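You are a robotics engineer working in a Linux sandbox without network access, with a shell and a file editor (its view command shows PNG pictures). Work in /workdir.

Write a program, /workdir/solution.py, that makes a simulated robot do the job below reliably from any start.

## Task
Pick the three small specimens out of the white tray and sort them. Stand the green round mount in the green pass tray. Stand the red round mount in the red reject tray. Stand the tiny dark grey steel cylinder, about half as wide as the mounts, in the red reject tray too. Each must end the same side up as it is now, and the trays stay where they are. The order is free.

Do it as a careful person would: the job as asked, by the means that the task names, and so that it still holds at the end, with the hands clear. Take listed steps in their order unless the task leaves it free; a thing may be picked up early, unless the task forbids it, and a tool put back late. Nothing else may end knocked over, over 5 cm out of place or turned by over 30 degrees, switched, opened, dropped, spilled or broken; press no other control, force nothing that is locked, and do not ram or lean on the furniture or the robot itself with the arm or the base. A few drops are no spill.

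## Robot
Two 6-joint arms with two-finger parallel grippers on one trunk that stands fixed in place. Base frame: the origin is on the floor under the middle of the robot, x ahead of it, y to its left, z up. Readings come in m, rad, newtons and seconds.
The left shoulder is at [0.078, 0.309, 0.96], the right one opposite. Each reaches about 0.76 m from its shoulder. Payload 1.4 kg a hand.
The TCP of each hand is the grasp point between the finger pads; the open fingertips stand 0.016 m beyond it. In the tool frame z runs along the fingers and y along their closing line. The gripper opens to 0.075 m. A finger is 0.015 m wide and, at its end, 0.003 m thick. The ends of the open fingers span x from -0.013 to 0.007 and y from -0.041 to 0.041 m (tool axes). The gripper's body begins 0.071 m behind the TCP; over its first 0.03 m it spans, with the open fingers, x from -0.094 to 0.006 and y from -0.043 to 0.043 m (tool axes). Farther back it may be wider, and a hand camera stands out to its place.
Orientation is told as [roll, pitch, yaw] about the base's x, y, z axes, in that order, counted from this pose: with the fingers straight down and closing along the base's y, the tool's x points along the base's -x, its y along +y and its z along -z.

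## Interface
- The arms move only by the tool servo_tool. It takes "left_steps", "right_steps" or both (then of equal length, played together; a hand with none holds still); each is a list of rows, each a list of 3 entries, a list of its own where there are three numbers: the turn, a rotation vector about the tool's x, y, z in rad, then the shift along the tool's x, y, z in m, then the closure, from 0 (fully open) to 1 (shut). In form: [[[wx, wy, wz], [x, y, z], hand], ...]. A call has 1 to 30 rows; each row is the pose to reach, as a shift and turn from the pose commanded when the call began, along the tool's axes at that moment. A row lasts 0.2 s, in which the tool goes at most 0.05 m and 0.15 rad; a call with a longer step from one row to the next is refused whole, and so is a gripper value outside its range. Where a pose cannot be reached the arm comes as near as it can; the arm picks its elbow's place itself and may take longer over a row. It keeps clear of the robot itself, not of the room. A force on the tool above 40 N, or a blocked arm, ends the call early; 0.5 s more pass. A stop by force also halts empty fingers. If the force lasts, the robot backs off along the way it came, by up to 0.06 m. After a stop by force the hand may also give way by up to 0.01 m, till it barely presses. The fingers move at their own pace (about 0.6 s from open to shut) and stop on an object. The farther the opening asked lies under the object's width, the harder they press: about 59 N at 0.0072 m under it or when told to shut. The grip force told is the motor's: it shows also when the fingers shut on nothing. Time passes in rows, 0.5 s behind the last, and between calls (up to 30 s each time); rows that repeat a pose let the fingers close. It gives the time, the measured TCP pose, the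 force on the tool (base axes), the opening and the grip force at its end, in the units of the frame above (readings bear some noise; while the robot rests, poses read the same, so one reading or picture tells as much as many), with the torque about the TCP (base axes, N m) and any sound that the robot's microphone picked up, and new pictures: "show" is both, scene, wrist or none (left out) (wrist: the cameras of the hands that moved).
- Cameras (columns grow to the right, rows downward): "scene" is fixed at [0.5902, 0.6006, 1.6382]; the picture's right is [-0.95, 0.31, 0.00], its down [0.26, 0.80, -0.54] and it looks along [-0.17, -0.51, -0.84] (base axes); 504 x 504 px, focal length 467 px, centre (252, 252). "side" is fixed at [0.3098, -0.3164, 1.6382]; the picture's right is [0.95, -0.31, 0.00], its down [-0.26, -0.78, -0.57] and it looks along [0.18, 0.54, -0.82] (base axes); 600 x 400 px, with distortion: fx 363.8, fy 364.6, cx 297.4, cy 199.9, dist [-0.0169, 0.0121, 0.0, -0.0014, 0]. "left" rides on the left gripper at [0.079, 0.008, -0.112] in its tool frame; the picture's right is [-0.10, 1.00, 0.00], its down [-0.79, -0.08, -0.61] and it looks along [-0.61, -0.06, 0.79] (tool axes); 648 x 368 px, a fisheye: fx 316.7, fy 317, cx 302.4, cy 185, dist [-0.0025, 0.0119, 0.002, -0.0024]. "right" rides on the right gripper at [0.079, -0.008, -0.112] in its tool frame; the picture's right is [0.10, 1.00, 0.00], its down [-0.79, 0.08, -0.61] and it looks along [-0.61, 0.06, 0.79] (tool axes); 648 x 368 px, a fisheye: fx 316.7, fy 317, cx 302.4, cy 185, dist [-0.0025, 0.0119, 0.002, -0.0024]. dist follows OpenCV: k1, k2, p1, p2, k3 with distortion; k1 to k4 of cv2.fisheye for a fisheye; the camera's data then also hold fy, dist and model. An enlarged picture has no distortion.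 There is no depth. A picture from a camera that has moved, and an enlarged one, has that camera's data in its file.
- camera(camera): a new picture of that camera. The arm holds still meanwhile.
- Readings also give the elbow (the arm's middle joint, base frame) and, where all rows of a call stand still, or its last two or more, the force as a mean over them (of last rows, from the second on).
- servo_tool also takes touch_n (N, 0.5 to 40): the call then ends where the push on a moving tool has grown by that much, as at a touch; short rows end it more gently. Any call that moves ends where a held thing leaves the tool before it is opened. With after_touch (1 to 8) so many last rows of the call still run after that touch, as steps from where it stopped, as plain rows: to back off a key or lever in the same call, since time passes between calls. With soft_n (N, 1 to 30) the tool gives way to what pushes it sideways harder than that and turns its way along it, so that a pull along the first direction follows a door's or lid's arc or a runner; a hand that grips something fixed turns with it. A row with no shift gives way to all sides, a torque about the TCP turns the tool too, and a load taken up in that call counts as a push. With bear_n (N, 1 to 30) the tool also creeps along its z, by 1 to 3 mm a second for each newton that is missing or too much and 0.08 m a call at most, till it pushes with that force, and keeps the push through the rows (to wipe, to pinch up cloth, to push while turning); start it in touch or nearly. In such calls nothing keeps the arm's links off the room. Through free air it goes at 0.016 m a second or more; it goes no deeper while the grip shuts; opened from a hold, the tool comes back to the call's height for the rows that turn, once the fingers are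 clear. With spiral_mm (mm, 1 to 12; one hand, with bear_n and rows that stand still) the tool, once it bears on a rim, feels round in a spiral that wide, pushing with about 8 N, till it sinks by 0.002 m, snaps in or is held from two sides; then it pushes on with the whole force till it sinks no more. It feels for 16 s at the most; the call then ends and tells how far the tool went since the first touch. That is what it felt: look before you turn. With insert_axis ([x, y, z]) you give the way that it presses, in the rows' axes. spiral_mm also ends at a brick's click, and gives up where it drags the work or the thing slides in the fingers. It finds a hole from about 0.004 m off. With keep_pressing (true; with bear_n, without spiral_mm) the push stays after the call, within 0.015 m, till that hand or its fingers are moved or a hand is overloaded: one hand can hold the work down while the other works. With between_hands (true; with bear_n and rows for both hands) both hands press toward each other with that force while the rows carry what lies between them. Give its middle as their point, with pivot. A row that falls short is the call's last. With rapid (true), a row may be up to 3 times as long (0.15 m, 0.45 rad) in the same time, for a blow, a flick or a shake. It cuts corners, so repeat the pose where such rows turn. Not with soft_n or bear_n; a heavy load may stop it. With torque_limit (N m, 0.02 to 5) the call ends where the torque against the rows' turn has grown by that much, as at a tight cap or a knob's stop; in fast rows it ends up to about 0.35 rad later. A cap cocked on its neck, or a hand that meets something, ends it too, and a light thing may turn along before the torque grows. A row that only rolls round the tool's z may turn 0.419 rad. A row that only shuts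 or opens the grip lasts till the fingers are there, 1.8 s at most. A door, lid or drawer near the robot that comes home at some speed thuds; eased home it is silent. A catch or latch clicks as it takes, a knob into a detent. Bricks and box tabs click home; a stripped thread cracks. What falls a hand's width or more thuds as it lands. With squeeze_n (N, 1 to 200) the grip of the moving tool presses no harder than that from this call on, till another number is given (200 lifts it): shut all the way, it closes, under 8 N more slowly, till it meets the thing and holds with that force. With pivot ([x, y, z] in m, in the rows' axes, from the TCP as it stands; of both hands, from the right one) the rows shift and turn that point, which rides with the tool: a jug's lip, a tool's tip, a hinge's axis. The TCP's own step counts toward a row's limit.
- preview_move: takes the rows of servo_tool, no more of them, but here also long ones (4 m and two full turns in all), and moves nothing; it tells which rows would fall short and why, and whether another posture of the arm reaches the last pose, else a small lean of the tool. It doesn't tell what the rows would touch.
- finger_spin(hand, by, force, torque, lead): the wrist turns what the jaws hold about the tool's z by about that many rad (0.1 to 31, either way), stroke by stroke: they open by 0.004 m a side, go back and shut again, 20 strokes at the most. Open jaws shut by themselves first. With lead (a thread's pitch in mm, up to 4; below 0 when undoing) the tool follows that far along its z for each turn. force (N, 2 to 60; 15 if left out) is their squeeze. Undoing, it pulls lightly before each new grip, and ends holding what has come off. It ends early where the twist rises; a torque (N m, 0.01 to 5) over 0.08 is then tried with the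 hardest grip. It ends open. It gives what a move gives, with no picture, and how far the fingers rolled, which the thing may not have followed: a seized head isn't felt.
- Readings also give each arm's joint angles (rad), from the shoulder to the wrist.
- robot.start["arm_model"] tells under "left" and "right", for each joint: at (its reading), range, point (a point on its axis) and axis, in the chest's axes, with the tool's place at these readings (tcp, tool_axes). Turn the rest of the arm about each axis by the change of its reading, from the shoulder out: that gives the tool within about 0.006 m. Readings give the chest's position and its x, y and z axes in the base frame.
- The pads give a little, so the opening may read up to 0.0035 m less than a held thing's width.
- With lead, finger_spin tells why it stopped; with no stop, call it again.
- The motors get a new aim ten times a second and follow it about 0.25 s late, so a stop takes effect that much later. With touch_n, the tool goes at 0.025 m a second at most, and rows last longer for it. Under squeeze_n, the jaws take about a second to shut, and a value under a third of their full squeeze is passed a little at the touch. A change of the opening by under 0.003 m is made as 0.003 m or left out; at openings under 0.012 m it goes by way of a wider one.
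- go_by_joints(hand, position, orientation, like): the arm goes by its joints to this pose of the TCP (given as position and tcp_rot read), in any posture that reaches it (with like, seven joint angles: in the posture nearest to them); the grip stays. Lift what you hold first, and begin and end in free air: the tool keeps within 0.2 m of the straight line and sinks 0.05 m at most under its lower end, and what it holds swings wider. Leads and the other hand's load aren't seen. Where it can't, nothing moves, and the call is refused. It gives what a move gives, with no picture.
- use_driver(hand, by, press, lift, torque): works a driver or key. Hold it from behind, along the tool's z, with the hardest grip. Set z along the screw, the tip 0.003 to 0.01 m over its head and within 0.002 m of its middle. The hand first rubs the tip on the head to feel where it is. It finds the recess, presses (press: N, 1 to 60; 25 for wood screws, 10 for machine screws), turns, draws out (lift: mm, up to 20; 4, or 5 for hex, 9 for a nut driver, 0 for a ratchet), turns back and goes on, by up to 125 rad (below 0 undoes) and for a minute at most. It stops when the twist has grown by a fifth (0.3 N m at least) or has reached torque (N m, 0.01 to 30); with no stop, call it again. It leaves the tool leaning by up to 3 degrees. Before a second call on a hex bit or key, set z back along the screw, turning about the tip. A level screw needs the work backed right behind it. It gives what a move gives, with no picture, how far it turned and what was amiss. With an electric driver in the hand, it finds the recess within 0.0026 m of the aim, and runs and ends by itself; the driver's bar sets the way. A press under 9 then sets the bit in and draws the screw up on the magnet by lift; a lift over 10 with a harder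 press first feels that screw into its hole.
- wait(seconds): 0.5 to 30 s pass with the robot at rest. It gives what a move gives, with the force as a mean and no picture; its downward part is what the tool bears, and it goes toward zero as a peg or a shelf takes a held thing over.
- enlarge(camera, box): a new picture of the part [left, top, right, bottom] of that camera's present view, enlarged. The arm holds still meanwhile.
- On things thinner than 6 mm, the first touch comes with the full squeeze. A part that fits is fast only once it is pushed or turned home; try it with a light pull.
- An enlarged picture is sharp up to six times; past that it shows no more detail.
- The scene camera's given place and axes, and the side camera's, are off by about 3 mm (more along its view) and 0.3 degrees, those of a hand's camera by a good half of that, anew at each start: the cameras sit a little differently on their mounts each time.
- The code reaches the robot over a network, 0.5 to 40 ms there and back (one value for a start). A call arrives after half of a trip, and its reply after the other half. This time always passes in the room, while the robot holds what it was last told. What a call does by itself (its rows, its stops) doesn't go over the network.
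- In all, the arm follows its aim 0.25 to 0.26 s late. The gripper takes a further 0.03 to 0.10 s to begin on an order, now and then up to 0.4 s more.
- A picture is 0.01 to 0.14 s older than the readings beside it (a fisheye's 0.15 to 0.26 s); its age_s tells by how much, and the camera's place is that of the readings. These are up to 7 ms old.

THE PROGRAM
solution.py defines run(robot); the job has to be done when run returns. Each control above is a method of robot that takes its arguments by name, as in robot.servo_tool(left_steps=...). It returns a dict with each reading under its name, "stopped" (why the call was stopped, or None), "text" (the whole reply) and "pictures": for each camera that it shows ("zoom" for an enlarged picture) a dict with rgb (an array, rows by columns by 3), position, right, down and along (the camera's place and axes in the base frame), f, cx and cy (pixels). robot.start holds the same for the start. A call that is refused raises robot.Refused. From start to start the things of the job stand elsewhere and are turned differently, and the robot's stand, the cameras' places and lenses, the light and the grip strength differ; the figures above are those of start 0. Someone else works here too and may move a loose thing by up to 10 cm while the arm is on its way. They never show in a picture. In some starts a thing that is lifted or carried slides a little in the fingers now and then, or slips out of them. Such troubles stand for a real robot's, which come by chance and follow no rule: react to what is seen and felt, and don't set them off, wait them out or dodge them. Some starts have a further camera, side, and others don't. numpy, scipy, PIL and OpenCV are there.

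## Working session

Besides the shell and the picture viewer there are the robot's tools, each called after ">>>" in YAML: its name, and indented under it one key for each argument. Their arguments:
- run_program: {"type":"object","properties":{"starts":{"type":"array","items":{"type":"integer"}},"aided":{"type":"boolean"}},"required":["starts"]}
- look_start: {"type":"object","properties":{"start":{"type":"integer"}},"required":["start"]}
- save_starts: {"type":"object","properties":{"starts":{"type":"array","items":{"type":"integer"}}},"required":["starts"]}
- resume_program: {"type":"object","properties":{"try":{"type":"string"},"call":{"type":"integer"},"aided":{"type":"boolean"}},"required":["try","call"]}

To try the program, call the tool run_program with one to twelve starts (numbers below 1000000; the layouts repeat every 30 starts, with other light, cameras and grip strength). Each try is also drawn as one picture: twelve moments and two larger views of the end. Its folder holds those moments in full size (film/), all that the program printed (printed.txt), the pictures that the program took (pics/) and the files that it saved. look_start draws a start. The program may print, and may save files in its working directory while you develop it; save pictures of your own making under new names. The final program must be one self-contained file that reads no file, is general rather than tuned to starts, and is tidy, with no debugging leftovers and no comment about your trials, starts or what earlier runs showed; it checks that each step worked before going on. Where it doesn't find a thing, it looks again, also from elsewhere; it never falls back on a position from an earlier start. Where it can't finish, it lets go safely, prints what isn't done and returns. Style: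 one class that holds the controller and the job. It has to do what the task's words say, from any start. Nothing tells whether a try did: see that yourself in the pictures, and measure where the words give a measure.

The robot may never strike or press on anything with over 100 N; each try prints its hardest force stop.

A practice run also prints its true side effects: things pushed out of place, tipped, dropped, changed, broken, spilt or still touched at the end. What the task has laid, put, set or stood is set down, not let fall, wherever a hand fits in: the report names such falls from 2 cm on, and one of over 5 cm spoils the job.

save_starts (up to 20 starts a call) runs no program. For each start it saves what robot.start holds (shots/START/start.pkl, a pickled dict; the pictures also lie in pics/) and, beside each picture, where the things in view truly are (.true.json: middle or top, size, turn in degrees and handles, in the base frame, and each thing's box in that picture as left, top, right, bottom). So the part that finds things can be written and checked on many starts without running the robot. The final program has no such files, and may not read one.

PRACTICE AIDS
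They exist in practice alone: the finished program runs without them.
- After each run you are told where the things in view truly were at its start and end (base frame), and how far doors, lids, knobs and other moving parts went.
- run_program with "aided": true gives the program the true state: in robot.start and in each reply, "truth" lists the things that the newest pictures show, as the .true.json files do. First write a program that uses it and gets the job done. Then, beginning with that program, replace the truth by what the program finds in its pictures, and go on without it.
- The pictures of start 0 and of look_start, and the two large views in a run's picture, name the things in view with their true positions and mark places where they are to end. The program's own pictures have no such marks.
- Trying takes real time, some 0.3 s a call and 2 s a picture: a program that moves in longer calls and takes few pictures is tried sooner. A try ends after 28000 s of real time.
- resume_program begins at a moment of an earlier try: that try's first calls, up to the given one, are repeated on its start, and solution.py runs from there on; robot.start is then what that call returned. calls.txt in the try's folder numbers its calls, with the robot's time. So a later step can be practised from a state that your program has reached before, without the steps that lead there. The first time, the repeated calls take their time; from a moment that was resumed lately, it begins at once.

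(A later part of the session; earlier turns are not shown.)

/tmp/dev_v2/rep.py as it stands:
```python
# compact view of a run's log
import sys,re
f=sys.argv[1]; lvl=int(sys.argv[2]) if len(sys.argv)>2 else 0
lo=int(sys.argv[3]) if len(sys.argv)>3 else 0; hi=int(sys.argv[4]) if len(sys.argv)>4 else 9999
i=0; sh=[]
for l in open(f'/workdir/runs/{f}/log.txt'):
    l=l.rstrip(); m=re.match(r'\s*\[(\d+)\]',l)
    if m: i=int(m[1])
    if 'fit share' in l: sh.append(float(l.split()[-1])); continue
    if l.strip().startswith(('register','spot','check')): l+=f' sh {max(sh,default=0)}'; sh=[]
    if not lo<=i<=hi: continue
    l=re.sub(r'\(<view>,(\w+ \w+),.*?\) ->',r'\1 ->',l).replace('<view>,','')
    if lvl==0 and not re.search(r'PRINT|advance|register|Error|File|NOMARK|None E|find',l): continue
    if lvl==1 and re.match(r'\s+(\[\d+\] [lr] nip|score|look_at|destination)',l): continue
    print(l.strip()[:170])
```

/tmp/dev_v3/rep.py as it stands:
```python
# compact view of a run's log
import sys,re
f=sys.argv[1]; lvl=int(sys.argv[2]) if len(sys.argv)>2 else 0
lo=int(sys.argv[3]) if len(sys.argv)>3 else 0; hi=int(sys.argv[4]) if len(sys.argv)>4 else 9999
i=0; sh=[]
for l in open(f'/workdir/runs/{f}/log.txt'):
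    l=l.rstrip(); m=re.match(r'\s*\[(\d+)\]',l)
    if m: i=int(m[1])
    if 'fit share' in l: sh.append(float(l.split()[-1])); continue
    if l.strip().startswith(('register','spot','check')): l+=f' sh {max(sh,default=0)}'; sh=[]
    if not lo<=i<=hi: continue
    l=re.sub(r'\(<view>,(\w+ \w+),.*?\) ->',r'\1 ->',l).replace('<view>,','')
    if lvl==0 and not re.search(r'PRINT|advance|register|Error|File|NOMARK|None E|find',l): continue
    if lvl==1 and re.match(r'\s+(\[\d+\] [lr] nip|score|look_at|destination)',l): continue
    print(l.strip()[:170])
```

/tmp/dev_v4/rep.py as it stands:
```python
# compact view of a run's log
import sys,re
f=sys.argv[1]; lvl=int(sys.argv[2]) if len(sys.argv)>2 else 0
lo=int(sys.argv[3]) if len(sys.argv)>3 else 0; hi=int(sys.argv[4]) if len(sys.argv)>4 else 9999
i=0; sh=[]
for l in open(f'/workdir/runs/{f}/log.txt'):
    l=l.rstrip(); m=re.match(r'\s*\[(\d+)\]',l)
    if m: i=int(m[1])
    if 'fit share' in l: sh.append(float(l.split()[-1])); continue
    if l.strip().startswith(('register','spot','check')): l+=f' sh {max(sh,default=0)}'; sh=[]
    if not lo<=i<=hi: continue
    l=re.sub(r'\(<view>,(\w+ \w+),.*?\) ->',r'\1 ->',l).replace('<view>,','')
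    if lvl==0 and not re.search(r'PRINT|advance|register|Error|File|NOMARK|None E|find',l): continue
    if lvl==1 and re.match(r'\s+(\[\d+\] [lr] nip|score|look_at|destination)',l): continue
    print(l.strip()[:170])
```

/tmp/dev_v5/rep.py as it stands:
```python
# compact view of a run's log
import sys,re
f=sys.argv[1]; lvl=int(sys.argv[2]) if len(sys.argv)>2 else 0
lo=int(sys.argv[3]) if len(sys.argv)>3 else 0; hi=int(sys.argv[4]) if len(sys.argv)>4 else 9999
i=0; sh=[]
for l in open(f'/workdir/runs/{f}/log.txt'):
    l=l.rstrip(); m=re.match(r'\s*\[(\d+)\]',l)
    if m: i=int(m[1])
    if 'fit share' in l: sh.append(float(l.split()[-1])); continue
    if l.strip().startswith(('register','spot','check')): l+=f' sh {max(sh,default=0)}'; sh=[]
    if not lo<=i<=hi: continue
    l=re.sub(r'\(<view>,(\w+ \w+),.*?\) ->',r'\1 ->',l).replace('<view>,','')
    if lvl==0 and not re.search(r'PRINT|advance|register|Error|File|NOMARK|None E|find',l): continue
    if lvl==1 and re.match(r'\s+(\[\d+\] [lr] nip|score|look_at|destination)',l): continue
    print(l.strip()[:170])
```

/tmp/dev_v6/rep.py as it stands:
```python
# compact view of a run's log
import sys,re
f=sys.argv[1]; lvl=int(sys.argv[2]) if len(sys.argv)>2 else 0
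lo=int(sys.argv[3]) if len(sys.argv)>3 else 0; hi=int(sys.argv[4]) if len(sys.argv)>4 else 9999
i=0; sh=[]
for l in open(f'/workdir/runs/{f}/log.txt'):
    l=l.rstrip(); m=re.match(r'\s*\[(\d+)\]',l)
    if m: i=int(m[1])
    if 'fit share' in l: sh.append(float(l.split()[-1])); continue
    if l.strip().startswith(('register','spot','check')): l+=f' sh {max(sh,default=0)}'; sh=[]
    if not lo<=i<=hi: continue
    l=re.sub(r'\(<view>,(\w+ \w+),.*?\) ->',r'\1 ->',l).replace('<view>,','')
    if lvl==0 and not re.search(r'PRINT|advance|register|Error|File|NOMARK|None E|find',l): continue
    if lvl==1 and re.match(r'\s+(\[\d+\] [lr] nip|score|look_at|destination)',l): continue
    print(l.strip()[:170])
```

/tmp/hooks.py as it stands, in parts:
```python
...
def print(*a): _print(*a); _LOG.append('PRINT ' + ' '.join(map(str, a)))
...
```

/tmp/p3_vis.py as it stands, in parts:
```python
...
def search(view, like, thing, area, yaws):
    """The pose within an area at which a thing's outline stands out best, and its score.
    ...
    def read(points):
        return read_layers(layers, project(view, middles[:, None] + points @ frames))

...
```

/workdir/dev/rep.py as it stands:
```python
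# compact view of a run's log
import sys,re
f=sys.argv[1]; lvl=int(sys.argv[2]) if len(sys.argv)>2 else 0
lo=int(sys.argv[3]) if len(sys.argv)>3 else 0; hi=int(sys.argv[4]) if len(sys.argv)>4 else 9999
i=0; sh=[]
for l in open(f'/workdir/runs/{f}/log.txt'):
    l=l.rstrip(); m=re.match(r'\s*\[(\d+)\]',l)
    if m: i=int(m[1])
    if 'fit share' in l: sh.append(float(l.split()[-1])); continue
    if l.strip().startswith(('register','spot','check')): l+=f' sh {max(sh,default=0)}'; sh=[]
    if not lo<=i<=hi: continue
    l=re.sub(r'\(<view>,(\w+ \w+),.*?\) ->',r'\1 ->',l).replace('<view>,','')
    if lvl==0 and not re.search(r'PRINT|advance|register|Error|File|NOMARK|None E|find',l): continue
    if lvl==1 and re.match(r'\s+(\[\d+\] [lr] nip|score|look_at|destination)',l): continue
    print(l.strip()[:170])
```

```bash
cd /workdir/dev; python3 rep.py 023_start75 2 85 150 | cut -c1-220 | head -120
```

```text
[85] l nip [474.2, 111.8, 845.1] lag [-2.9, 2.5, -0.6] F [-5.9, 4.4, -0.8] gap 0.0286 28.4
[86] pic {'camera': 'left'}
register (L,red tray) -> True E [-1.6, -0.8, 2.4] d [-2.8, 2.8, 0.6] nip [475.4, 116.1, 842.6] was [-1.3, -4.3, 2.6] 0.7 <red tray [506.8, 87.8, 800.0] 106  0.00> sh 1.0
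destination (L,<red mount [527.2, 345.6, 804.0] 0  0.89 M+1>,<grip 40 -0 0.0050 0.044>) -> <choice [496.8, 107.8, 804.0] <grip 40 -0 0.0050 0.044> 0.002>
[86] t127.4 set_down (L,[496.8, 107.8, 804.0],<grip 40 -0 0.0050 0.044>)
[87] l nip [494.0, 108.8, 845.9] lag [-2.7, 0.9, 0.1] F [-5.1, 2.0, -0.4] gap 0.0286 28.3
[88] l nip [496.5, 107.5, 829.0] lag [-0.0, -0.5, 5.2] F [-0.2, -0.4, 1.8] gap 0.0286 28.5
[89] l nip [496.9, 107.5, 816.3] lag [0.5, -0.6, 4.3] F [-0.1, -0.1, 1.6] gap 0.0286 29.0
[90] l nip [497.3, 107.2, 812.6] lag [0.9, -0.9, 5.0] F [-0.4, -0.9, 1.8] gap 0.0286 28.6
[91] l nip [496.7, 107.9, 809.0] lag [0.3, -0.2, 4.3] F [0.2, -1.1, 1.4] gap 0.0286 28.3
[92] l nip [497.1, 107.3, 806.5] lag [0.7, -0.8, 4.8] F [1.1, -1.1, 1.6] gap 0.0286 28.8
[93] l nip [498.4, 106.9, 806.5] lag [1.9, -1.2, 7.7] F [-1.0, -0.1, 2.7] gap 0.0286 29.1
[94] l nip [498.4, 106.7, 806.8] lag [1.9, -1.4, 5.1] F [0.9, -0.9, 1.7] gap 0.0286 28.6
lower (L,[496.8, 107.8, 809.0]) -> True
[95] l nip [498.0, 107.0, 806.4] lag [1.6, -1.1, 4.7] F [-2.4, 1.1, 0.8] gap 0.0396 0.1
[96] l nip [498.3, 107.1, 829.8] lag [-2.9, 1.5, -9.0] F [1.1, 0.1, -2.5] gap 0.0396 0.0
[97] l nip [498.4, 107.4, 843.0] lag [-2.9, 1.8, -9.8] F [-0.8, 1.0, -1.4] gap 0.0396 0.0
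[98] pic {'camera': 'left', 'box': [205, 0, 377, 172]}
spot red mount -> <red mount [501.2, 106.5, 798.7] 0  0.74 M-1> sh 0
set_down (L,[496.8, 107.8, 804.0],<grip 40 -0 0.0050 0.044>) -> True
[98] t141.0 advance (steel cylinder)
destination (L,<steel cylinder [478.6, 274.4, 804.0] 0  0.74 M+1>,<grip 40 -75 0.0045 0.030>) -> <choice [506.8, 57.8, 804.0] <grip 40 -0 0.0045 0.030> 0.009>
plan (steel cylinder) -> (L,0.698)
[98] t141.0 look_at (L,<white tray [499.0, 347.9, 800.0] 90  0.00>,0.274)
[99] l nip [408.5, 347.0, 892.8] lag [4.5, -1.0, 0.3] F [2.1, -1.2, 0.0] gap 0.0396 0.1
[100] pic {'camera': 'left'}
register (L,white tray) -> True E [-1.6, -0.8, 2.2] d [-3.5, 0.5, 0.7] nip [408.3, 343.7, 892.2] was [0.1, 3.3, 0.6] 0.4 <white tray [499.2, 349.4, 800.0] 90  0.00> sh 1.
look_at (L,<white tray [499.0, 347.9, 800.0] 90  0.00>,0.274) -> <view>
spot steel cylinder -> <steel cylinder [479.1, 276.2, 803.8] 0  0.74 M+1> sh 0
destination (L,<steel cylinder [479.1, 276.2, 804.0] 0  0.74 M+1>,<grip 40 -75 0.0045 0.030>) -> <choice [506.8, 57.8, 804.0] <grip 40 -0 0.0045 0.030> 0.009>
plan (steel cylinder) -> (L,0.698)
[101] l nip [406.5, 343.8, 892.0] lag [2.7, -0.9, 0.1] F [3.7, 0.0, 0.5] gap 0.0295 0.0
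[102] l nip [478.1, 280.2, 851.0] lag [-1.0, 3.8, 1.2] F [-3.8, -1.3, -0.2] gap 0.0295 0.0
[103] pic {'camera': 'left', 'box': [235, 0, 380, 145]}
spot steel cylinder -> <steel cylinder [479.7, 267.8, 798.2] 0  0.78 M+1> sh 0
measure (L,steel cylinder) -> None E [-0.2, 0.7, 2.2] d [-3.8, 2.4, 5.3] nip [478.1, 280.2, 856.8] was [0.0, 0.0, -5.8] 0.0
[104] l nip [479.3, 268.9, 846.4] lag [-0.2, 1.2, -3.3] F [2.2, 0.9, -0.9] gap 0.0295 0.1
[105] pic {'camera': 'left', 'box': [205, 0, 375, 170]}
spot steel cylinder -> <steel cylinder [478.3, 273.4, 809.1] 0  0.92 M+1> sh 0
measure (L,steel cylinder) -> None E [-1.7, -0.8, 2.3] d [-3.8, 0.4, 1.5] nip [479.3, 268.9, 841.3] was [0.0, 0.0, 5.1] 0.0
approach (L,steel cylinder,0.698) -> <grip 40 -0 0.0025 0.030>
[105] t155.5 pick (L,steel cylinder,<grip 40 -0 0.0025 0.030>)
[106] l nip [481.0, 271.2, 836.0] lag [2.2, -0.2, 5.2] F [-0.1, -0.2, 2.8] gap 0.0295 0.0
[107] l nip [478.6, 272.0, 825.8] lag [2.0, -1.2, 5.5] F [-0.6, -1.2, 0.6] gap 0.0295 0.0
[108] l nip [478.1, 274.1, 820.1] lag [1.8, -0.3, 4.4] F [-0.5, -0.2, 2.1] gap 0.0295 0.0
[109] l nip [478.3, 273.9, 818.1] lag [1.9, -0.5, 4.5] F [0.8, -0.9, 2.2] gap 0.0295 0.0
lower (L,[478.3, 273.4, 818.0]) -> False
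[110] pic {'camera': 'left', 'box': [203, 31, 389, 217]}
spot steel cylinder -> <steel cylinder [477.6, 275.5, 803.7] 0  0.86 M+1> sh 0
measure (L,steel cylinder) -> None E [-1.7, -0.8, 2.2] d [-4.0, 0.4, 2.5] nip [478.3, 273.9, 818.6] was [0.0, 0.0, -0.5] 0.0
[111] l nip [477.6, 274.5, 811.0] lag [1.6, -1.1, 3.9] F [0.4, -0.5, 2.1] gap 0.0295 0.1
[112] l nip [478.4, 275.7, 808.5] lag [2.1, -0.7, 4.4] F [0.9, -1.2, 1.9] gap 0.0295 0.1
[113] l nip [478.6, 276.3, 806.5] lag [2.3, -0.1, 4.4] F [-1.0, -1.9, 3.2] gap 0.0295 0.1
lower (L,[478.0, 275.5, 806.5]) -> False
[114] l nip [479.1, 275.8, 806.2] lag [2.7, -0.6, 4.0] F [-0.8, -1.1, 2.2] gap 0.0178 28.4
PRINT Trouble: the fingers missed the steel cylinder.
[114] t169.5 free (L)
[115] l nip [478.5, 275.9, 805.9] lag [2.1, -0.5, 3.7] F [0.9, -1.3, 1.9] gap 0.0288 0.0
[116] l nip [478.3, 275.9, 832.7] lag [-3.5, 0.2, -6.8] F [-1.3, 0.0, -1.6] gap 0.0288 0.0
[117] l nip [479.7, 275.7, 844.5] lag [-2.2, 0.0, -6.0] F [-0.2, 0.1, -2.1] gap 0.0288 0.0
[117] t173.7 free (R)
[117] t173.7 advance (steel cylinder)
[117] t173.7 find (steel cylinder)
[118] l nip [439.3, 277.3, 892.3] lag [4.3, 1.7, 1.4] F [2.4, -0.7, 0.6] gap 0.0288 0.1
[119] l nip [279.5, 448.9, 965.2] lag [-0.5, -1.2, -0.8] F [-0.1, -2.7, -2.1] gap 0.0288 0.1
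[120] pic {'camera': 'scene', 'box': [79, 290, 244, 455]}
[121] pic {'camera': 'side', 'box': [230, 222, 296, 288]}
spot steel cylinder -> <steel cylinder [478.5, 277.9, 803.8] 0  0.73 M+1> sh 0
spot steel cylinder -> <steel cylinder [481.0, 276.0, 804.0] 0  0.76 M+1> sh 0
find (steel cylinder) -> None <steel cylinder [481.0, 276.0, 804.0] 0  0.76 M+1>{'steel cylinder': np.True_, 'green mount': np.False_, 'red mount': np.True_}
PRINT TRUTH {'centre': [0.481, 0.276, 0.809], 'yaw': -180.0, 'tilt': 0, 'foot_top_z': [0.804, 0.814]}
[121] t177.5 advance (steel cylinder)
destination (L,<steel cylinder [481.0, 276.0, 804.0] 0  0.76 M+1>,<grip 46 -75 0.0045 0.030>) -> <choice [506.8, 57.8, 804.0] <grip 46 -0 0.0045 0.030> 0.009>
plan (steel cylinder) -> (L,0.803)
[121] t177.5 look_at (L,<white tray [499.2, 349.4, 800.0] 90  0.00>,0.276)
[122] l nip [399.6, 348.5, 891.4] lag [-4.5, -0.9, 0.7] F [-5.0, 0.1, -1.4] gap 0.0288 0.0
[123] pic {'camera': 'left'}
register (L,white tray) -> True E [-1.7, -1.0, 2.3] d [-4.2, -0.7, 1.1] nip [399.0, 347.1, 890.6] was [0.6, 1.3, 0.8] 0.2 <white tray [499.9, 349.5, 800.0] 90  0.00> sh 1
look_at (L,<white tray [499.2, 349.4, 800.0] 90  0.00>,0.276) -> <view>
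spot steel cylinder -> <steel cylinder [479.6, 275.1, 803.8] 0  0.80 M+1> sh 0
destination (L,<steel cylinder [479.6, 275.1, 804.0] 0  0.80 M+1>,<grip 40 -75 0.0045 0.030>) -> <choice [506.8, 57.8, 804.0] <grip 40 -0 0.0045 0.030> 0.009>
plan (steel cylinder) -> (L,0.698)
[124] l nip [398.8, 347.2, 889.6] lag [-4.7, -0.8, -0.3] F [-2.4, -0.3, -0.6] gap 0.0288 0.1
[125] l nip [479.5, 278.6, 851.6] lag [-0.1, 3.4, 1.8] F [-3.6, -0.7, 0.0] gap 0.0288 0.2
[126] pic {'camera': 'left', 'box': [234, 0, 379, 145]}
spot steel cylinder -> <steel cylinder [479.7, 270.5, 799.9] 0  0.78 M+1> sh 0
measure (L,steel cylinder) -> None E [-0.3, 0.6, 2.3] d [-4.4, 1.2, 3.9] nip [479.5, 278.6, 855.7] was [0.0, 0.0, -4.1] 0.0
approach (L,steel cylinder,0.698) -> <grip 40 -75 0.0045 0.030>
[126] t200.3 pick (L,steel cylinder,<grip 40 -75 0.0045 0.030>)
[127] l nip [483.0, 272.0, 836.5] lag [3.3, 3.4, 5.1] F [-0.2, 1.0, 0.8] gap 0.0288 0.1
[128] l nip [481.5, 270.5, 826.7] lag [4.5, 3.1, 6.4] F [-0.1, 1.2, 1.2] gap 0.0288 0.0
[129] l nip [478.7, 269.9, 820.8] lag [3.2, 2.5, 5.6] F [-0.5, 1.5, 1.4] gap 0.0288 0.1
[130] l nip [479.4, 269.9, 817.7] lag [3.9, 2.5, 5.3] F [-0.2, 1.7, 1.7] gap 0.0288 0.0
lower (L,[479.7, 270.5, 818.0]) -> False
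[131] pic {'camera': 'left', 'box': [234, 41, 397, 204]}
spot steel cylinder -> <steel cylinder [480.8, 265.9, 800.9] 0  0.66 M+1> sh 0
measure (L,steel cylinder) -> None E [-0.4, 0.6, 2.3] d [-4.6, 1.2, 5.7] nip [479.4, 269.9, 819.2] was [0.0, 0.0, -1.4] 0.0
[132] l nip [479.4, 270.1, 818.2] lag [3.4, 3.2, 10.7] F [1.1, 1.6, 3.5] gap 0.0288 0.4
[133] l nip [480.1, 269.0, 818.1] lag [3.6, 2.8, 16.4] F [-1.6, 1.1, 6.7] gap 0.0288 0.1
[134] l nip [481.9, 267.1, 817.8] lag [5.4, 0.8, 21.8] F [-1.1, 1.7, 8.9] gap 0.0288 0.3
[135] l nip [482.1, 267.1, 817.5] lag [7.0, -0.8, 27.0] F [-0.7, 1.8, 10.7] gap 0.029 0.7
[136] l nip [482.1, 266.9, 818.3] lag [7.0, -1.0, 11.5] F [-2.7, 0.4, 4.1] gap 0.0288 0.2
lower (L,[480.0, 269.3, 808.5]) -> True
PRINT Trouble: the fingers met something beside the steel cylinder.
[136] t209.9 free (L)
[137] l nip [484.9, 266.4, 834.5] lag [-0.4, -0.5, 2.4] F [-8.4, -2.0, -0.4] gap 0.0288 0.0
[138] l nip [482.9, 265.3, 838.1] lag [-2.3, -1.5, -3.5] F [-4.0, 0.3, -3.2] gap 0.0288 0.1
[139] l nip [483.0, 265.6, 841.4] lag [-2.1, -1.3, -6.0] F [1.0, 0.3, -2.1] gap 0.0288 0.1
[139] t213.1 free (R)
[139] t213.1 advance (steel cylinder)
destination (L,<steel cylinder [480.0, 269.3, 804.0] 0  0.66 M+1>,<grip 40 -0 0.0025 0.030>) -> <choice [506.8, 57.8, 804.0] <grip 40 -0 0.0025 0.030> 0.009>
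plan (steel cylinder) -> (L,0.698)
[139] t213.1 look_at (L,<white tray [499.9, 349.5, 800.0] 90  0.00>,0.269)
[140] l nip [406.2, 347.8, 890.0] lag [1.4, -1.6, -0.7] F [2.2, 0.3, -1.1] gap 0.0288 0.1
[141] pic {'camera': 'left'}
register (L,white tray) -> True E [-1.7, -0.8, 2.2] d [-5.6, 0.5, 1.0] nip [404.8, 349.0, 884.3] was [1.3, -1.2, 5.7] 0.2 <white tray [500.4, 349.6, 800.0] 91  0.00> sh 1
look_at (L,<white tray [499.9, 349.5, 800.0] 90  0.00>,0.269) -> <view>
spot steel cylinder -> <steel cylinder [481.6, 274.8, 803.4] 0  0.80 M+1> sh 0
destination (L,<steel cylinder [481.6, 274.8, 804.0] 0  0.80 M+1>,<grip 46 -75 0.0045 0.030>) -> <choice [506.8, 57.8, 804.0] <grip 46 -0 0.0045 0.030> 0.009>
plan (steel cylinder) -> (L,0.803)
```

```bash
cd /workdir/dev; cat pics.py; python3 pics.py 023_start75 400 4 103 105 126 131; cat p3_vis.py
```

```text
# show pictures of a run by the log's call numbers
import sys,pickle,cv2,numpy as np
from common import mosaic
rec=pickle.load(open(f'/workdir/runs/{sys.argv[1]}/rec.pkl','rb')); w=int(sys.argv[2]); ims=[]
for i in map(int,sys.argv[4:]):
    n,k,o=rec[i]; im=list(o['pictures'].values())[0]['rgb']
    if k['camera'] in('left','right'): im=im[::-1,::-1]
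    im=cv2.resize(im,None,fx=w/im.shape[1],fy=w/im.shape[1],interpolation=cv2.INTER_AREA).copy(); cv2.putText(im,str(i),(3,12),0,0.4,(255,255,0),1); ims.append(im)
mosaic(ims,int(sys.argv[3]))


# ------------------------------------------------------------------------------------ vision

def make_view(picture):
    """A picture with its camera's data, in the form that the functions below take."""
    return SimpleNamespace(
        rgb=picture["rgb"].astype(np.float32),
        eye=np.array(picture["position"], float),
        axes=np.stack([picture[key] for key in ("right", "down", "along")], axis=1),
        focal=np.array([picture["f"], picture.get("fy", picture["f"])]),
        centre=np.array([picture["cx"], picture["cy"]]) - 0.5,
        model=picture.get("model"),
        dist=picture.get("dist"))


def project(view, points):
    """Pixel (column, row) of each point; NaN where the lens cannot see it."""
    local = (np.asarray(points) - view.eye) @ view.axes
    across = np.linalg.norm(local[..., :2], axis=-1, keepdims=True) + 1e-12
    angle = np.arctan2(across, local[..., 2:])
    angle = np.where(angle < (1.0 if view.model == "radial" else 1.4), angle, np.nan)
    if view.model == "fisheye":
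        radius = angle * np.polyval([*view.dist[::-1], 1.0], angle ** 2)
        flat = local[..., :2] / across * radius
    else:
        flat = local[..., :2] / across * np.tan(angle)
    if view.model == "radial":
        k1, k2, p1, p2, k3 = view.dist
        r2 = np.sum(flat ** 2, axis=-1, keepdims=True)
        gain = np.polyval([k3, k2, k1, 1.0], r2) + 2 * flat @ np.array([[p2], [p1]])
        flat = flat * gain + r2 * [p2, p1]
    return view.centre + view.focal * flat


def sample(image, pixels):
    """Values of a one-channel image at pixels; NaN outside the image."""
    pixels = np.nan_to_num(pixels, nan=-9.0)
    return map_coordinates(image, [pixels[..., 1], pixels[..., 0]], order=1, cval=np.nan)


def likeness(view, colour):
    """How much each pixel looks like a colour; a clear edge is a step of one or more."""
    red, green, blue = np.moveaxis(cv2.GaussianBlur(view.rgb, (0, 0), 0.7), -1, 0)
    total = red + green + blue + 30
    if colour == "red":
        return np.clip((red - np.maximum(green, blue)) / total / 0.15, 0, 2.0)
    if colour == "green":
        return np.clip((green - np.maximum(red, blue)) / total / 0.08, 0, 3.0)
    if colour == "dark green":
        return np.clip((2 * green - red - blue) / total / 0.08, 0, 3.0)
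    low = np.minimum(np.minimum(red, green), blue)
    high = np.maximum(np.maximum(red, green), blue)
    if colour == "white":
        return np.log(low + 15) / 0.5
    return -np.log(high + 15) / 0.3 - np.clip((high - low) / total - 0.08, 0, 0.15) / 0.03


def layers_of(view, colour):
    """A picture's three channels, on a scale that does not depend on the light, and its likeness to a colour."""
    return [*np.moveaxis(np.log(cv2.GaussianBlur(view.rgb, (0, 0), 0.7) + 15), -1, 0), likeness(view, colour)]


def read_layers(layers, pixels):
    """Colours and likeness at pixels."""
    values = np.stack([sample(layer, pixels) for layer in layers], axis=-1)
    return values[..., :3], values[..., 3]


def blanked(view, corners):
    """A view with a convex solid taken out."""
    rgb = view.rgb.copy()
    cv2.fillConvexPoly(rgb, cv2.convexHull(np.int32(np.nan_to_num(project(view, corners)))), (np.nan,) * 3)
    return changed(view, rgb=rgb)


def frame_box(view, points):
    """The square part of a view that holds some points, as left, top, right, bottom."""
    pixels = project(view, points)
    low, high = np.nanmin(pixels, axis=0), np.nanmax(pixels, axis=0)
    size = np.array(view.rgb.shape[1::-1])
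    width = int(min((high - low).max() + 4, size.min()))
    corner = np.clip((low + high - width) / 2, 0, size - width).astype(int)
    return [*corner.tolist(), *(corner + width).tolist()]


def search(view, like, thing, area, yaws):
    """The pose within an area at which a thing's outline stands out best, and its score.

    The picture is laid onto the planes of the thing's foot and top.  Where both show the thing
    lies its footprint, whatever the angle of view.
    """
    width, height = thing.shape[1:3]
    step = max(width / 36, 0.001)
    band = max(width / 24, 0.002)
    pad = int((np.hypot(*thing.shape[:2]) / 2 + band) / step) + 1
    low, high = np.array(area)
    counts = ((high - low) / step).astype(int) + 1
    xs, ys = (low[i] + step * np.arange(-pad, counts[i] + pad) for i in range(2))
    plane = np.stack(np.meshgrid(xs, ys, [thing.foot[2]], indexing="ij"), axis=-1)[:, :, 0]
    plan = np.minimum(*(sample(like, project(view, plane + z * UP)) for z in (0, height)))

    rings = [np.vstack([path, path[:1]]) for path in (footprint(thing.shape, grow) for grow in (-band, band))]
    lengths = np.linalg.norm(np.diff(rings[1], axis=0), axis=1)
    rings = [along(path, lengths, np.arange(32) / 32) for path in rings]
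    best = (-np.inf, None)
    for yaw in yaws:
        inner, outer = (np.rint(path @ turn(yaw * UP)[:2, :2].T / step).astype(int) + pad for path in rings)
        score = np.zeros(counts, np.float32)
        for (i, j), (k, m) in zip(inner, outer):
            contrast = (plan[i:i + counts[0], j:j + counts[1]] - plan[k:k + counts[0], m:m + counts[1]])
            score += np.nan_to_num(np.clip(contrast, -0.5, 1.0))
        cell = np.unravel_index(score.argmax(), score.shape)
        if score[cell] / len(inner) > best[0]:
            foot = np.r_[low + step * np.array(cell), thing.foot[2]]
            best = (score[cell] / len(inner), changed(thing, foot=foot, yaw=yaw))
    return best


def ring(specimen, degrees, share, level):
    """Points round a specimen's axis, at a share of its radius; level runs from -1 to 1 between its faces."""
    diameter, _, thickness, _ = SPECIMENS[specimen.name][1]
    angles = np.radians(degrees)
    return np.c_[share * diameter * np.cos(angles), share * diameter * np.sin(angles),
                 np.full(len(angles), level * thickness)] / 2


def facing_frames(view, specimen, middles):
    """A specimen's axes, as rows, at each of some places: toward the eye, across, and out of the face in view."""
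    toward = view.eye - middles
    axis = np.copysign(1, toward @ specimen.top)[:, None] * specimen.top
    across = np.cross(axis, toward)
    across /= np.linalg.norm(across, axis=1, keepdims=True)
    return np.stack([np.cross(across, axis), across, axis], axis=1)


def specimen_scores(view, layers, specimen, feet, in_sight):
    """How well a view shows a specimen that rests at each of some places, and how well a mark on its face."""
    middles = feet + specimen.shape[2] / 2 * UP
    frames = facing_frames(view, specimen, middles)
    edge = 1 - CHAMFER / SPECIMENS[specimen.name][1][2]

    def read(points):
        return read_layers(layers, project(view, middles[:, None] + points @ frames))

    outline = np.vstack([ring(specimen, range(120, 241, 30), 1, edge), ring(specimen, range(-60, 61, 30), 1, -edge),
                         *(ring(specimen, [-90, 90], 1, level) for level in (-0.6, 0, 0.6))])
    core, core_like = read(0.84 * outline)
    inner, outer, around = (read(scale * outline)[0] for scale in (0.94, 1.06, 1.16))
    edges = (np.tanh(np.linalg.norm(core - around, axis=-1) / 0.5)
             + np.tanh(np.linalg.norm(inner - outer, axis=-1) / 0.3))
    flank, flank_like = read(np.vstack([ring(specimen, [-50, 0, 50], 1, level) for level in (0.2, 0.5)]))
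    face, face_like = read(np.vstack([ring(specimen, range(0, 360, 40), share, 1) for share in (0.15, 0.4)]))
    if specimen.colour == "grey":
        own = (around.max(axis=-1) - core.max(axis=-1)) / 0.4
        own[:, :5] = 2 - np.ptp(core[:, :5], axis=-1) / 0.3
        mark = (face.min(axis=-1).mean(axis=1) - flank.max(axis=-1).mean(axis=1)) / 0.5
    else:
        own = np.minimum(core_like, flank_like.mean(axis=1, keepdims=True))
        mark = 2 - 2 * np.quantile(face_like, 0.25, axis=1) / np.maximum(flank_like.mean(axis=1), 0.1)
    seen = in_sight(middles[:, None] + outline @ frames)
    body = np.sum(seen * np.nan_to_num(edges / 2 * np.clip(own, 0, 1)), axis=1) / np.maximum(seen.sum(axis=1), 11)
    return body, np.nan_to_num(np.clip(mark, 0, 1))


def metal_side(view, layers, specimen):
    """Which way a specimen's bare metal face looks; a mount's other face is lettered, the cylinder's is dark."""
    frame = facing_frames(view, specimen, middle(specimen)[None])[0]
    points = np.vstack([ring(specimen, range(0, 360, 20), share, 1) for share in (0.1, 0.2, 0.3, 0.4)])
    lightness = np.min(layers[:3], axis=0)
    low, high = np.quantile(sample(lightness, project(view, middle(specimen) + points @ frame)), [0.15, 0.85])
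    bare = low > np.nanquantile(lightness, 0.98) - 1.05 if specimen.colour == "grey" else high - low < 0.45
    return frame[2] if bare else -frame[2]


def silhouette(view, corners, count):
    """Points spread over the silhouette of a convex solid, their pixels and outward normals."""
    rays = corners - view.eye
    rays /= np.linalg.norm(rays, axis=1, keepdims=True)
    ahead = rays.mean(axis=0)
    across = np.linalg.svd(ahead[None])[2][1:]
    flat = 1000 * (rays @ across.T) / (rays @ ahead)[:, None]
    order = cv2.convexHull(flat.astype(np.float32), returnPoints=False)[:, 0]
    order = np.r_[order, order[0]]
    lengths = np.linalg.norm(np.diff(rays[order], axis=0), axis=1)
    shares = (np.arange(count) + 0.5) / count
    points = along(corners[order], lengths, shares)
    pixels = project(view, points)
    tangents = project(view, along(corners[order], lengths, shares + 1e-3)) - pixels
    normals = tangents[:, ::-1] * [1, -1] / (np.linalg.norm(tangents, axis=1, keepdims=True) + 1e-12)
    facing = np.nansum((pixels - project(view, corners.mean(axis=0))) * normals)
    return points, pixels, normals * np.sign(facing)


def find_edges(view, like, pixels, normals, reach, sharp):
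    """Offset of the nearby edge along each normal; NaN where there is none.

    The edge is where the likeness falls most, or, if sharp, where the colour changes most.
    """
    offsets = np.arange(-reach - 1.5, reach + 1.75, 0.5)
    lines = pixels[:, None] + offsets[:, None] * normals[:, None]
    profile = sample(like, lines)
    fall = profile[:, :-6] - profile[:, 6:]
    slope = profile[:, 2:-4] - profile[:, 4:-2] + 0.2 * fall
    if sharp:
        smooth = cv2.GaussianBlur(view.rgb, (0, 0), 0.7)
        colours = np.stack([sample(smooth[..., channel], lines) for channel in range(3)], axis=-1)
        slope = np.linalg.norm(colours[:, 2:-4] - colours[:, 4:-2], axis=-1)
    slope = np.nan_to_num(np.where(fall > 0.1, slope, 0))
    rows = np.arange(len(pixels))
    peak = np.clip(slope.argmax(axis=1), 1, slope.shape[1] - 2)
    before, top, after = (slope[rows, peak + shift] for shift in (-1, 0, 1))
    between = np.clip(0.5 * (before - after) / np.minimum(before - 2 * top + after, -1e-9), -1, 1)
    return np.where(fall[rows, peak] > 0.25, offsets[peak + 3] + 0.5 * between, np.nan)


def fit(view, like, solids, pivot, spread, reach, usable):
    """Move convex solids as one body until their silhouettes lie on the picture's edges.

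    spread holds the expected size of the turn about the pivot and of the shift (six numbers),
    reach the farthest edge to look for, in pixels, and usable tells which points count.  Returns
    the turn, the shift and the share of the silhouette in view that the picture confirms.
    """
    def moved(state, points):
        return (points - pivot) @ turn(state[:3]).T + pivot + state[3:]

    state = np.zeros(6)
    stiffness = np.asarray(spread, float) ** -2
    for radius in [*np.geomspace(max(reach, 3), 3, 8), 2.5, 2.5, 2]:
        parts = [silhouette(view, moved(state, corners), 120) for corners in solids]
        points, pixels, normals = (np.vstack(column) for column in zip(*parts))
        points = (points - pivot - state[3:]) @ turn(state[:3]) + pivot
        chosen = usable(points)
        points, pixels, normals = points[chosen], pixels[chosen], normals[chosen]
        if len(points) < 12:
            return np.eye(3), np.zeros(3), 0.0
        offsets = find_edges(view, like, pixels, normals, radius, sharp=radius < 3)
        found = np.isfinite(offsets)
        shown = np.isfinite(sample(like, pixels + 4 * normals) + sample(like, pixels - 4 * normals))
        if found.sum() < 12:
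            return np.eye(3), np.zeros(3), 0.0
        points, normals = points[found], normals[found]
        edges = pixels[found] + offsets[found, None] * normals

        def misses(trial):
            return np.nan_to_num(np.sum((project(view, moved(trial, points)) - edges) * normals, axis=1))

        for _ in range(3):
            miss = misses(state)
            slopes = np.stack([(misses(state + step) - miss) / 1e-6 for step in 1e-6 * np.eye(6)], axis=1)
            # An edge inside the silhouette may be that of something in front; it counts for less.
            weights = 0.25 / (1 + (np.where(miss > 0, 4, 2) * miss / radius) ** 2)
            state -= np.linalg.solve(slopes.T @ (weights[:, None] * slopes) + np.diag(stiffness),
                                     slopes.T @ (weights * miss) + stiffness * state)
    confirmed = np.abs(misses(state)) < max(1.5, 0.0004 / pixel_size(view, pivot))
    return turn(state[:3]), state[3:], confirmed.sum() / max(shown.sum(), 0.65 * len(shown))


def sharpen(view, layers, specimen, usable, spread):
    """Shift a specimen to where its outline follows a picture's edges best; returns that share and the specimen.

    spread is the doubt of the height at which it rests.  The underside of a lying specimen mirrors
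    the ground, so it does not count.
    """
    ahead = (specimen.foot - view.eye) / np.linalg.norm(specimen.foot - view.eye)
    frame = np.vstack([np.linalg.svd(ahead[None])[2][1:], 4 * ahead])
    steps = np.array(list(itertools.product(range(-4, 5), range(-4, 5), range(-6, 7)))) @ frame
    ticks, height = np.arange(-20, 21), specimen.foot[2]
    for size in max(specimen.shape) * np.array([0.04, 0.012]):
        tick = max(0.5 * size / pixel_size(view, specimen.foot), 0.4)
        points, pixels, normals = silhouette(view, solid(specimen), 48)
        colours, like = read_layers(layers, pixels[:, None] + tick * ticks[:, None] * normals[:, None])
        strength = (np.linalg.norm(colours[:, 4:] - colours[:, :-4], axis=-1)
                    + 0.4 * np.clip(like[:, :-4] - like[:, 4:], -1, 1))
        counts = usable(points) & ((points[:, 2] > specimen.foot[2] + specimen.shape[2] / 4) | (not lies(specimen)))
        strength = np.nan_to_num(strength) * counts[:, None]
        strength /= np.maximum(strength.max(axis=1, keepdims=True), 0.2)
        offsets = np.sum((project(view, points + size * steps[:, None]) - pixels) * normals, axis=-1) / tick
        matches = sum(np.interp(offset, ticks[2:-2], line, 0, 0)
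                      for offset, line in zip(np.nan_to_num(offsets.T), strength))
        rises = specimen.foot[2] + size * steps[:, 2] - height
        shares = matches / max(counts.sum(), 32) - 0.015 * (rises / spread) ** 2
        specimen = changed(specimen, foot=specimen.foot + size * steps[shares.argmax()])
    return shares.max(), specimen


def pixel_size(view, point):
    """Metres that a pixel covers at a point."""
    return np.linalg.norm(point - view.eye) / view.focal[0]


def settle(view, tray):
    """A tray that is roughly found, fitted to a picture."""
    rotation, shift, _ = fit(view, likeness(view, tray.colour), [solid(tray)], tray.foot,
                             [1e-4, 1e-4, 0.3, 0.05, 0.05, 0.003], 0.008 / pixel_size(view, tray.foot), off_label(tray))
    return changed(tray, foot=tray.foot + shift, yaw=tray.yaw + turn_vector(rotation)[2])


def off_label(tray):
    """The test for points of a tray's outline that no label can cover."""
    def usable(points):
        local = in_own_frame(tray, points)
        return (np.abs(local[:, 0]) > LABEL_LENGTH / 2) | (local[:, 2] > tray.shape[2] / 2)
    return usable


def level_by_tray(view, tray, pivot, doubt):
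    """Find a tray in front of a hand whose tilt about a pivot is in doubt by some angle.

    Returns some sightings.  Each holds the share of the outline that is confirmed, the turn of the
    view that makes the tray level, and the tray as the turned view shows it.
    """
    like = likeness(view, tray.colour)
    area = (pivot[:2] - [0.06, 0.2], pivot[:2] + [0.26, 0.2])
    tilts = np.linspace(-doubt, doubt, 5 if doubt > 0.06 else 3)
    guesses = []
    for roll, pitch, rise in itertools.product(tilts, tilts, (-doubt / 8, 0, doubt / 8)):
        tilt = turn([roll, pitch, 0])
        tilted = changed(view, eye=pivot + tilt @ (view.eye - pivot), axes=tilt @ view.axes)
        score, guess = search(tilted, like, changed(tray, foot=(BENCH_Z + rise) * UP), area, TRAY_YAWS)
        guesses.append((score, guess, tilt, tilted))
    sightings = []
    for _, guess, tilt, tilted in sorted(guesses, key=lambda entry: -entry[0])[:6]:
        rotation, shift, share = fit(tilted, like, [solid(guess)], pivot, [doubt, doubt, 0.2, 0.03, 0.03, doubt / 6],
                                     20, off_label(guess))
        level = Rotation.align_vectors([UP], [rotation @ UP])[0].as_matrix()
        foot = pivot + level @ (rotation @ (guess.foot - pivot) + shift)
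        if abs(foot[2] - BENCH_Z) < 0.3 * doubt and np.linalg.norm(turn_vector(level @ tilt)) < 2.2 * doubt:
            yaw = guess.yaw + turn_vector(level @ rotation)[2]
            sightings.append(SimpleNamespace(share=share, level=level @ tilt, tray=changed(tray, foot=foot, yaw=yaw)))
    return sightings


def matched(sighting, known, pivot, doubt):
    """A sighting of a tray with the true place and turn of its pivot, how uncertain these are, and its trust.

    The tray lies level on the bench, which gives tilt and height.  If it is about where it is known
    to be, it gives the rest too, and a poorer fit will do; otherwise it has been moved.
    """
    tray, noise = sighting.tray, SIGHT_DOUBT * (11 - 10 * sighting.share)
    if known:
        swing = (known.yaw - tray.yaw + np.pi / 2) % np.pi - np.pi / 2
        place = known.foot - turn(swing * UP) @ (tray.foot - pivot)
        if abs(swing) < 2.3 * doubt and np.linalg.norm((place - pivot)[:2]) < 0.45 * doubt:
            return changed(sighting, place=place, turn=turn(swing * UP) @ sighting.level, noise=noise,
                           trust=sighting.share + 0.3)
    return changed(sighting, place=pivot + (BENCH_Z - tray.foot[2]) * UP, turn=sighting.level,
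                   noise=noise + [1, 1, 0, 0, 0, 1], trust=sighting.share)
```

View /workdir/dev/a.png

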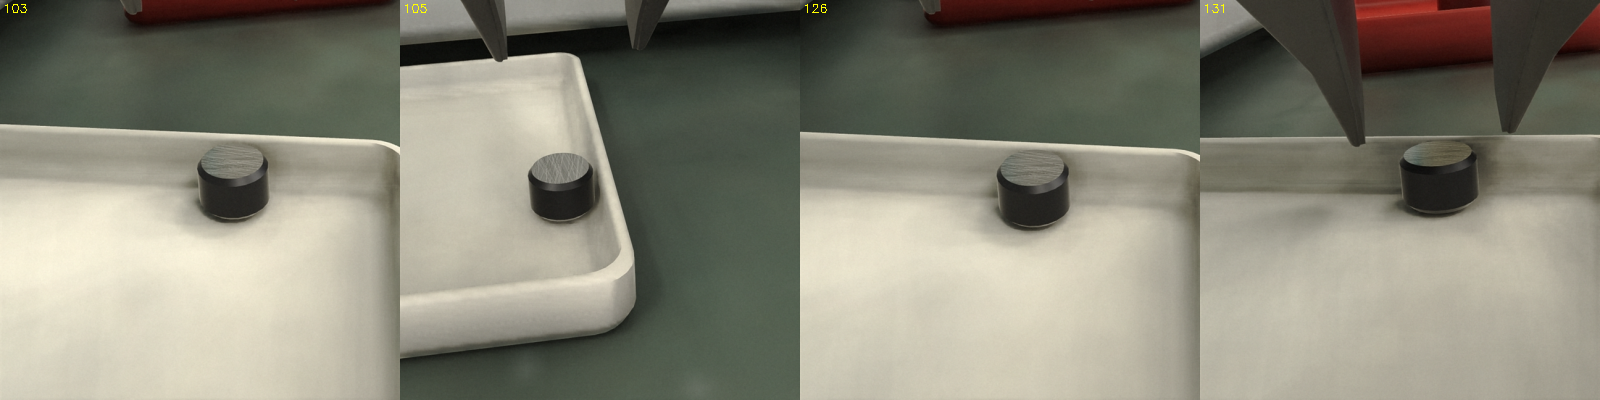

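```bash
cd /workdir/dev; cat replay.py; cat common.py | head -50; cat t33.py | head -40; for r in ../runs/020_* ../runs/021_*; do grep -h "^  measure" $r/log.txt | sed -E 's/.*\((.),([a-z]+) [a-z]+\).*nip \[[^,]*,[^,]*, ([0-9.]+)\] was \[[^,]*,[^,]*, ([-0-9.]+)\].*/\2:\3:\4/' | tr '\n' ' '; echo; done
```

```text
# replay a recorded run through the solution.py of that run; collect spot() inputs
import pickle, sys, types, copy, os, io, contextlib
def replay(folder, grab=('spot',)):
    rec=pickle.load(open(folder+'/rec.pkl','rb'))
    src=open(folder+'/solution.py').read()
    g={}; exec(src,g)
    class Refused(Exception): pass
    class R:
        start=rec[0][2]; i=0
        def __getattr__(s,n):
            def call(**k):
                R.i+=1
                if R.i>=len(rec): raise SystemExit
                assert rec[R.i][0]==n,(R.i,n,rec[R.i][0])
                if isinstance(rec[R.i][2],str): raise Refused(rec[R.i][2])
                return rec[R.i][2]
            return call
    R.Refused=Refused
    out=[]; S=g['SpecimenSorter']
    for n in grab:
        def mk(n):
            fn=getattr(S,n)
            def w(self,*a,**k):
                th=copy.deepcopy(self.things); e=dict(fn=n,i=R.i,args=copy.deepcopy(a),things=th,reading={k:v for k,v in self.reading.items() if k not in('pictures','arm_model')},run=os.path.basename(folder))
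                if n=='register': e['view']=self.in_base_frame(a[0],a[1]); e['pivot']=self.read_pose(a[0])[0]+a[0].offset
                e['out']=o=fn(self,*a,**k); out.append(e); return o
            setattr(S,n,w)
        mk(n)
    try:
        with contextlib.redirect_stdout(io.StringIO()): g['_run'](R())
    except (SystemExit,RuntimeError) as e: pass
    return out
if __name__=='__main__':
    for f in sys.argv[1:]:
        o=replay(f,('spot','register')); pickle.dump(o,open(f+'/spots.pkl','wb')); print(f,len(o))
import pickle, json, glob, os, numpy as np, cv2
def load(s):
    d=pickle.load(open(f'/workdir/shots/{s}/start.pkl','rb'))
    th={}
    for f in glob.glob(f'/workdir/shots/{s}/pics/*.true.json'):
        for t in json.load(open(f))['things']: th.setdefault(t['name'],t)
    return d,th
def starts(): return sorted(int(x) for x in os.listdir('/workdir/shots'))
def proj(p,X):
    X=np.atleast_2d(X)-p['position']
    x,y,z=X@p['right'],X@p['down'],X@p['along']
    if p.get('model')=='fisheye':
        r=np.hypot(x,y)+1e-12; t=np.arctan2(r,z); k=p['dist']
        td=t*(1+k[0]*t**2+k[1]*t**4+k[2]*t**6+k[3]*t**8); a,b=x*td/r,y*td/r
    else:
        a,b=x/z,y/z
        if p.get('model')=='radial':
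            k=p['dist']; r2=a*a+b*b; g=1+k[0]*r2+k[1]*r2**2+k[4]*r2**3
            a,b=a*g+2*k[2]*a*b+k[3]*(r2+2*a*a),b*g+k[2]*(r2+2*b*b)+2*k[3]*a*b
    return np.c_[p['cx']+p['f']*a,p['cy']+p.get('fy',p['f'])*b]
def poly(im,p,X,col,sc=1,closed=True):
    X=np.array(X,float); 
    if closed: X=np.vstack([X,X[:1]])
    P=np.vstack([np.linspace(X[i],X[i+1],10) for i in range(len(X)-1)])
    cv2.polylines(im,[np.round((proj(p,P)*sc-0.5)*16).astype(np.int32)],False,col,1,cv2.LINE_AA,4)
def box(im,p,lo,hi,col,sc=1,R=np.eye(3),t=0):
    x0,y0,z0=lo;x1,y1,z1=hi
    T=lambda X:np.array(X)@R.T+t
    for z in (z0,z1): poly(im,p,T([[x0,y0,z],[x1,y0,z],[x1,y1,z],[x0,y1,z]]),col,sc)
    for x in (x0,x1):
        for y in (y0,y1): poly(im,p,T([[x,y,z0],[x,y,z1]]),col,sc,False)
def mosaic(ims,cols,name='/workdir/dev/a.png',scale=1):
    H=max(i.shape[0] for i in ims);W=max(i.shape[1] for i in ims)
    ims=[cv2.copyMakeBorder(i,0,H-i.shape[0],0,W-i.shape[1],0) for i in ims]
    while len(ims)%cols: ims.append(np.zeros_like(ims[0]))
    m=np.vstack([np.hstack(ims[i:i+cols]) for i in range(0,len(ims),cols)])
    if scale!=1: m=cv2.resize(m,None,fx=scale,fy=scale,interpolation=cv2.INTER_AREA)
    cv2.imwrite(name,m[:,:,::-1])
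def rrect(L,W,r,n=5):
    P=[]
    for k,(sx,sy) in enumerate([(1,1),(-1,1),(-1,-1),(1,-1)]):
        for a in np.linspace(0,np.pi/2,n)+k*np.pi/2: P.append([sx*(L/2-r)+r*np.cos(a),sy*(W/2-r)+r*np.sin(a)])
    return np.array(P)
def draw_thing(im,p,t,col,sc=1):
    if 'size' not in t: return
    L,W,H=t['size']; a=np.radians(t['yaw']); R=np.array([[np.cos(a),-np.sin(a)],[np.sin(a),np.cos(a)]])
    P=rrect(L,W,0.008 if 'tray' in t['name'] else L/2,7)@R.T+t['centre'][:2]
    for z in t['foot_top_z']: poly(im,p,np.c_[P,np.full(len(P),z)],col,sc)
import re,glob,ast,numpy as np
for f in sorted(glob.glob('../runs/0*/log.txt')):
    t=open(f).read()
    if 'DROP' in t and t.index('DROP')<(t.index('not where') if 'not where' in t else 0): continue
    w=re.search(r'<white tray (\[.*?\])',t)
    for m in list(re.finditer(r'Trouble: the (\w+ \w+) is not where it was.*?find \(\1\) -> None <\1 (\[.*?\])',t,re.S))[:1]:
        print(f[8:-8],m[1],(np.array(ast.literal_eval(m[2]))-ast.literal_eval(w[1]))[:2].round(),end='; ')
steel:851.0:-1.1 steel:818.0:0.1 green:851.3:-2.6 green:828.3:0.0 red:853.5:-4.1 red:828.1:0.6 
steel:851.8:-2.8 steel:817.9:0.2 green:849.7:0.0 green:849.6:-1.7 green:829.4:-0.5 red:852.5:-2.7 red:828.3:0.3 
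steel:854.1:-1.5 steel:818.7:-0.2 green:859.5:-5.7 green:828.0:-0.0 red:859.0:-4.8 red:828.7:-0.4 
steel:847.4:-0.4 steel:817.2:0.4 green:851.1:-1.2 green:827.2:0.4 red:852.9:-2.4 red:828.7:0.1 
steel:858.7:-3.0 steel:817.8:-0.0 green:858.0:-4.2 green:826.0:-0.4 red:860.4:-5.5 red:827.3:0.3 
steel:850.1:-0.8 steel:818.3:-0.3 green:851.6:-1.6 green:828.0:0.2 red:852.3:-2.6 red:828.2:0.2 red:854.4:-2.9 red:827.1:0.4 green:851.5:-2.3 green:827.6:0.4 
steel:853.2:-2.2 steel:817.9:0.3 green:853.7:-2.3 green:826.8:0.5 green:856.8:-2.6 green:826.4:1.0 red:855.0:-3.8 red:827.4:0.2 
steel:849.7:-1.6 steel:818.4:0.2 green:852.7:-2.1 green:828.5:0.4 red:854.0:-3.4 red:827.3:0.5 
steel:849.9:-1.4 steel:817.9:-0.1 green:851.4:-0.4 green:828.8:-0.6 red:852.3:-2.7 red:828.4:0.1 
steel:851.5:-2.1 steel:818.5:0.4 green:851.5:-1.7 green:826.9:0.8 red:853.6:-3.3 red:828.7:-0.1 
steel:854.5:-2.0 steel:817.6:-0.3 green:857.7:-2.9 green:828.5:-0.5 red:857.5:-3.6 red:827.9:-1.6 
steel:850.8:-1.9 steel:818.0:0.3 green:850.1:-1.4 green:827.6:0.3 red:851.3:-1.8 red:827.2:0.5 
steel:851.6:-1.7 steel:817.7:0.1 green:851.1:-1.4 green:827.3:0.3 red:851.8:-2.5 red:827.8:0.2 
steel:850.4:-1.9 steel:818.6:0.2 green:853.0:-3.1 green:827.6:1.1 red:854.4:-4.6 red:827.3:0.6 
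steel:849.8:-2.4 steel:818.6:0.2 green:852.1:-2.4 green:828.2:0.6 red:851.6:-1.2 red:828.8:0.0 
steel:848.4:-0.3 steel:818.9:-0.6 green:850.1:-1.3 green:827.7:0.4 red:851.5:-1.8 red:828.9:-0.5 
```

```bash
cd /workdir/dev; cat > t34.py <<'E'
# innovation of the first close look of each pick: specimen seen - specimen known; and contact height at set-down
import re,glob,ast,sys,numpy as np
D={}
for f in sorted(sum((glob.glob(f'../runs/{n}_*/log.txt') for n in sys.argv[1:]),[])):
    L=open(f).read().split('\n'); known={}; prev=None; first=True
    for i,l in enumerate(L):
        m=re.match(r'  spot .*-> <(\w+) \w+ (\[.*?\])',l)
        if m: prev=(m[1],np.array(ast.literal_eval(m[2])),known.get(m[1])); known[m[1]]=np.r_[prev[1][:2],804]
        if l.startswith('  measure') and prev[2] is not None:
            z=float(re.search(r'nip \[.*?,.*?, (.*?)\]',l)[1]); D.setdefault((prev[0],'hover' if z>840 else 'last'),[]).append(prev[1]-prev[2])
        m=re.match(r'\[\d+\] t\S+ set_down \(.,(\[.*?\]),<grip \S+ \S+ (\S+) (\S+)>',l)
        if m: sd=(float(m[2]),float(m[3]))
        if l.startswith('  lower') and l.endswith('True ') and 'gap 0.0' in L[i-1]:
            z=float(re.search(r'nip \[.*?,.*?, (.*?)\]',L[i-1])[1]); D.setdefault(('contact',sd),[]).append([z-804-1000*sd[0]])
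        if l.startswith('  set_down') and 'True' in l and prev[2] is not None and 'spot' in L[i-1]:
            D.setdefault((prev[0],'after'),[]).append([prev[1][2]-804])
for k,v in sorted(D.items(),key=str): print(k,len(v),np.mean(v,0).round(1),np.std(v,0).round(1))
E
python3 t34.py 020 021
```

```text
('contact', (0.0025, 0.03)) 16 [-1.7] [1.]
('contact', (0.005, 0.044)) 33 [-1.] [2.6]
('green', 'after') 17 [-0.2] [0.9]
('green', 'hover') 19 [ 0.2 -1.5 -2.3] [6.2 3.3 1.2]
('green', 'last') 18 [-0.2 -0.3  0.1] [0.6 1.  0.5]
('red', 'after') 16 [-3.3] [2.3]
('red', 'hover') 17 [ 0.4  0.3 -3.2] [0.9 2.  1.1]
('red', 'last') 17 [-1.  -0.4  0.4] [0.8 0.4 0.7]
('steel', 'after') 16 [0.2] [0.4]
('steel', 'hover') 16 [-0.5 -0.6 -1.7] [0.9 1.3 0.7]
('steel', 'last') 16 [-0.6  0.3  0.2] [0.8 0.4 0.4]
```

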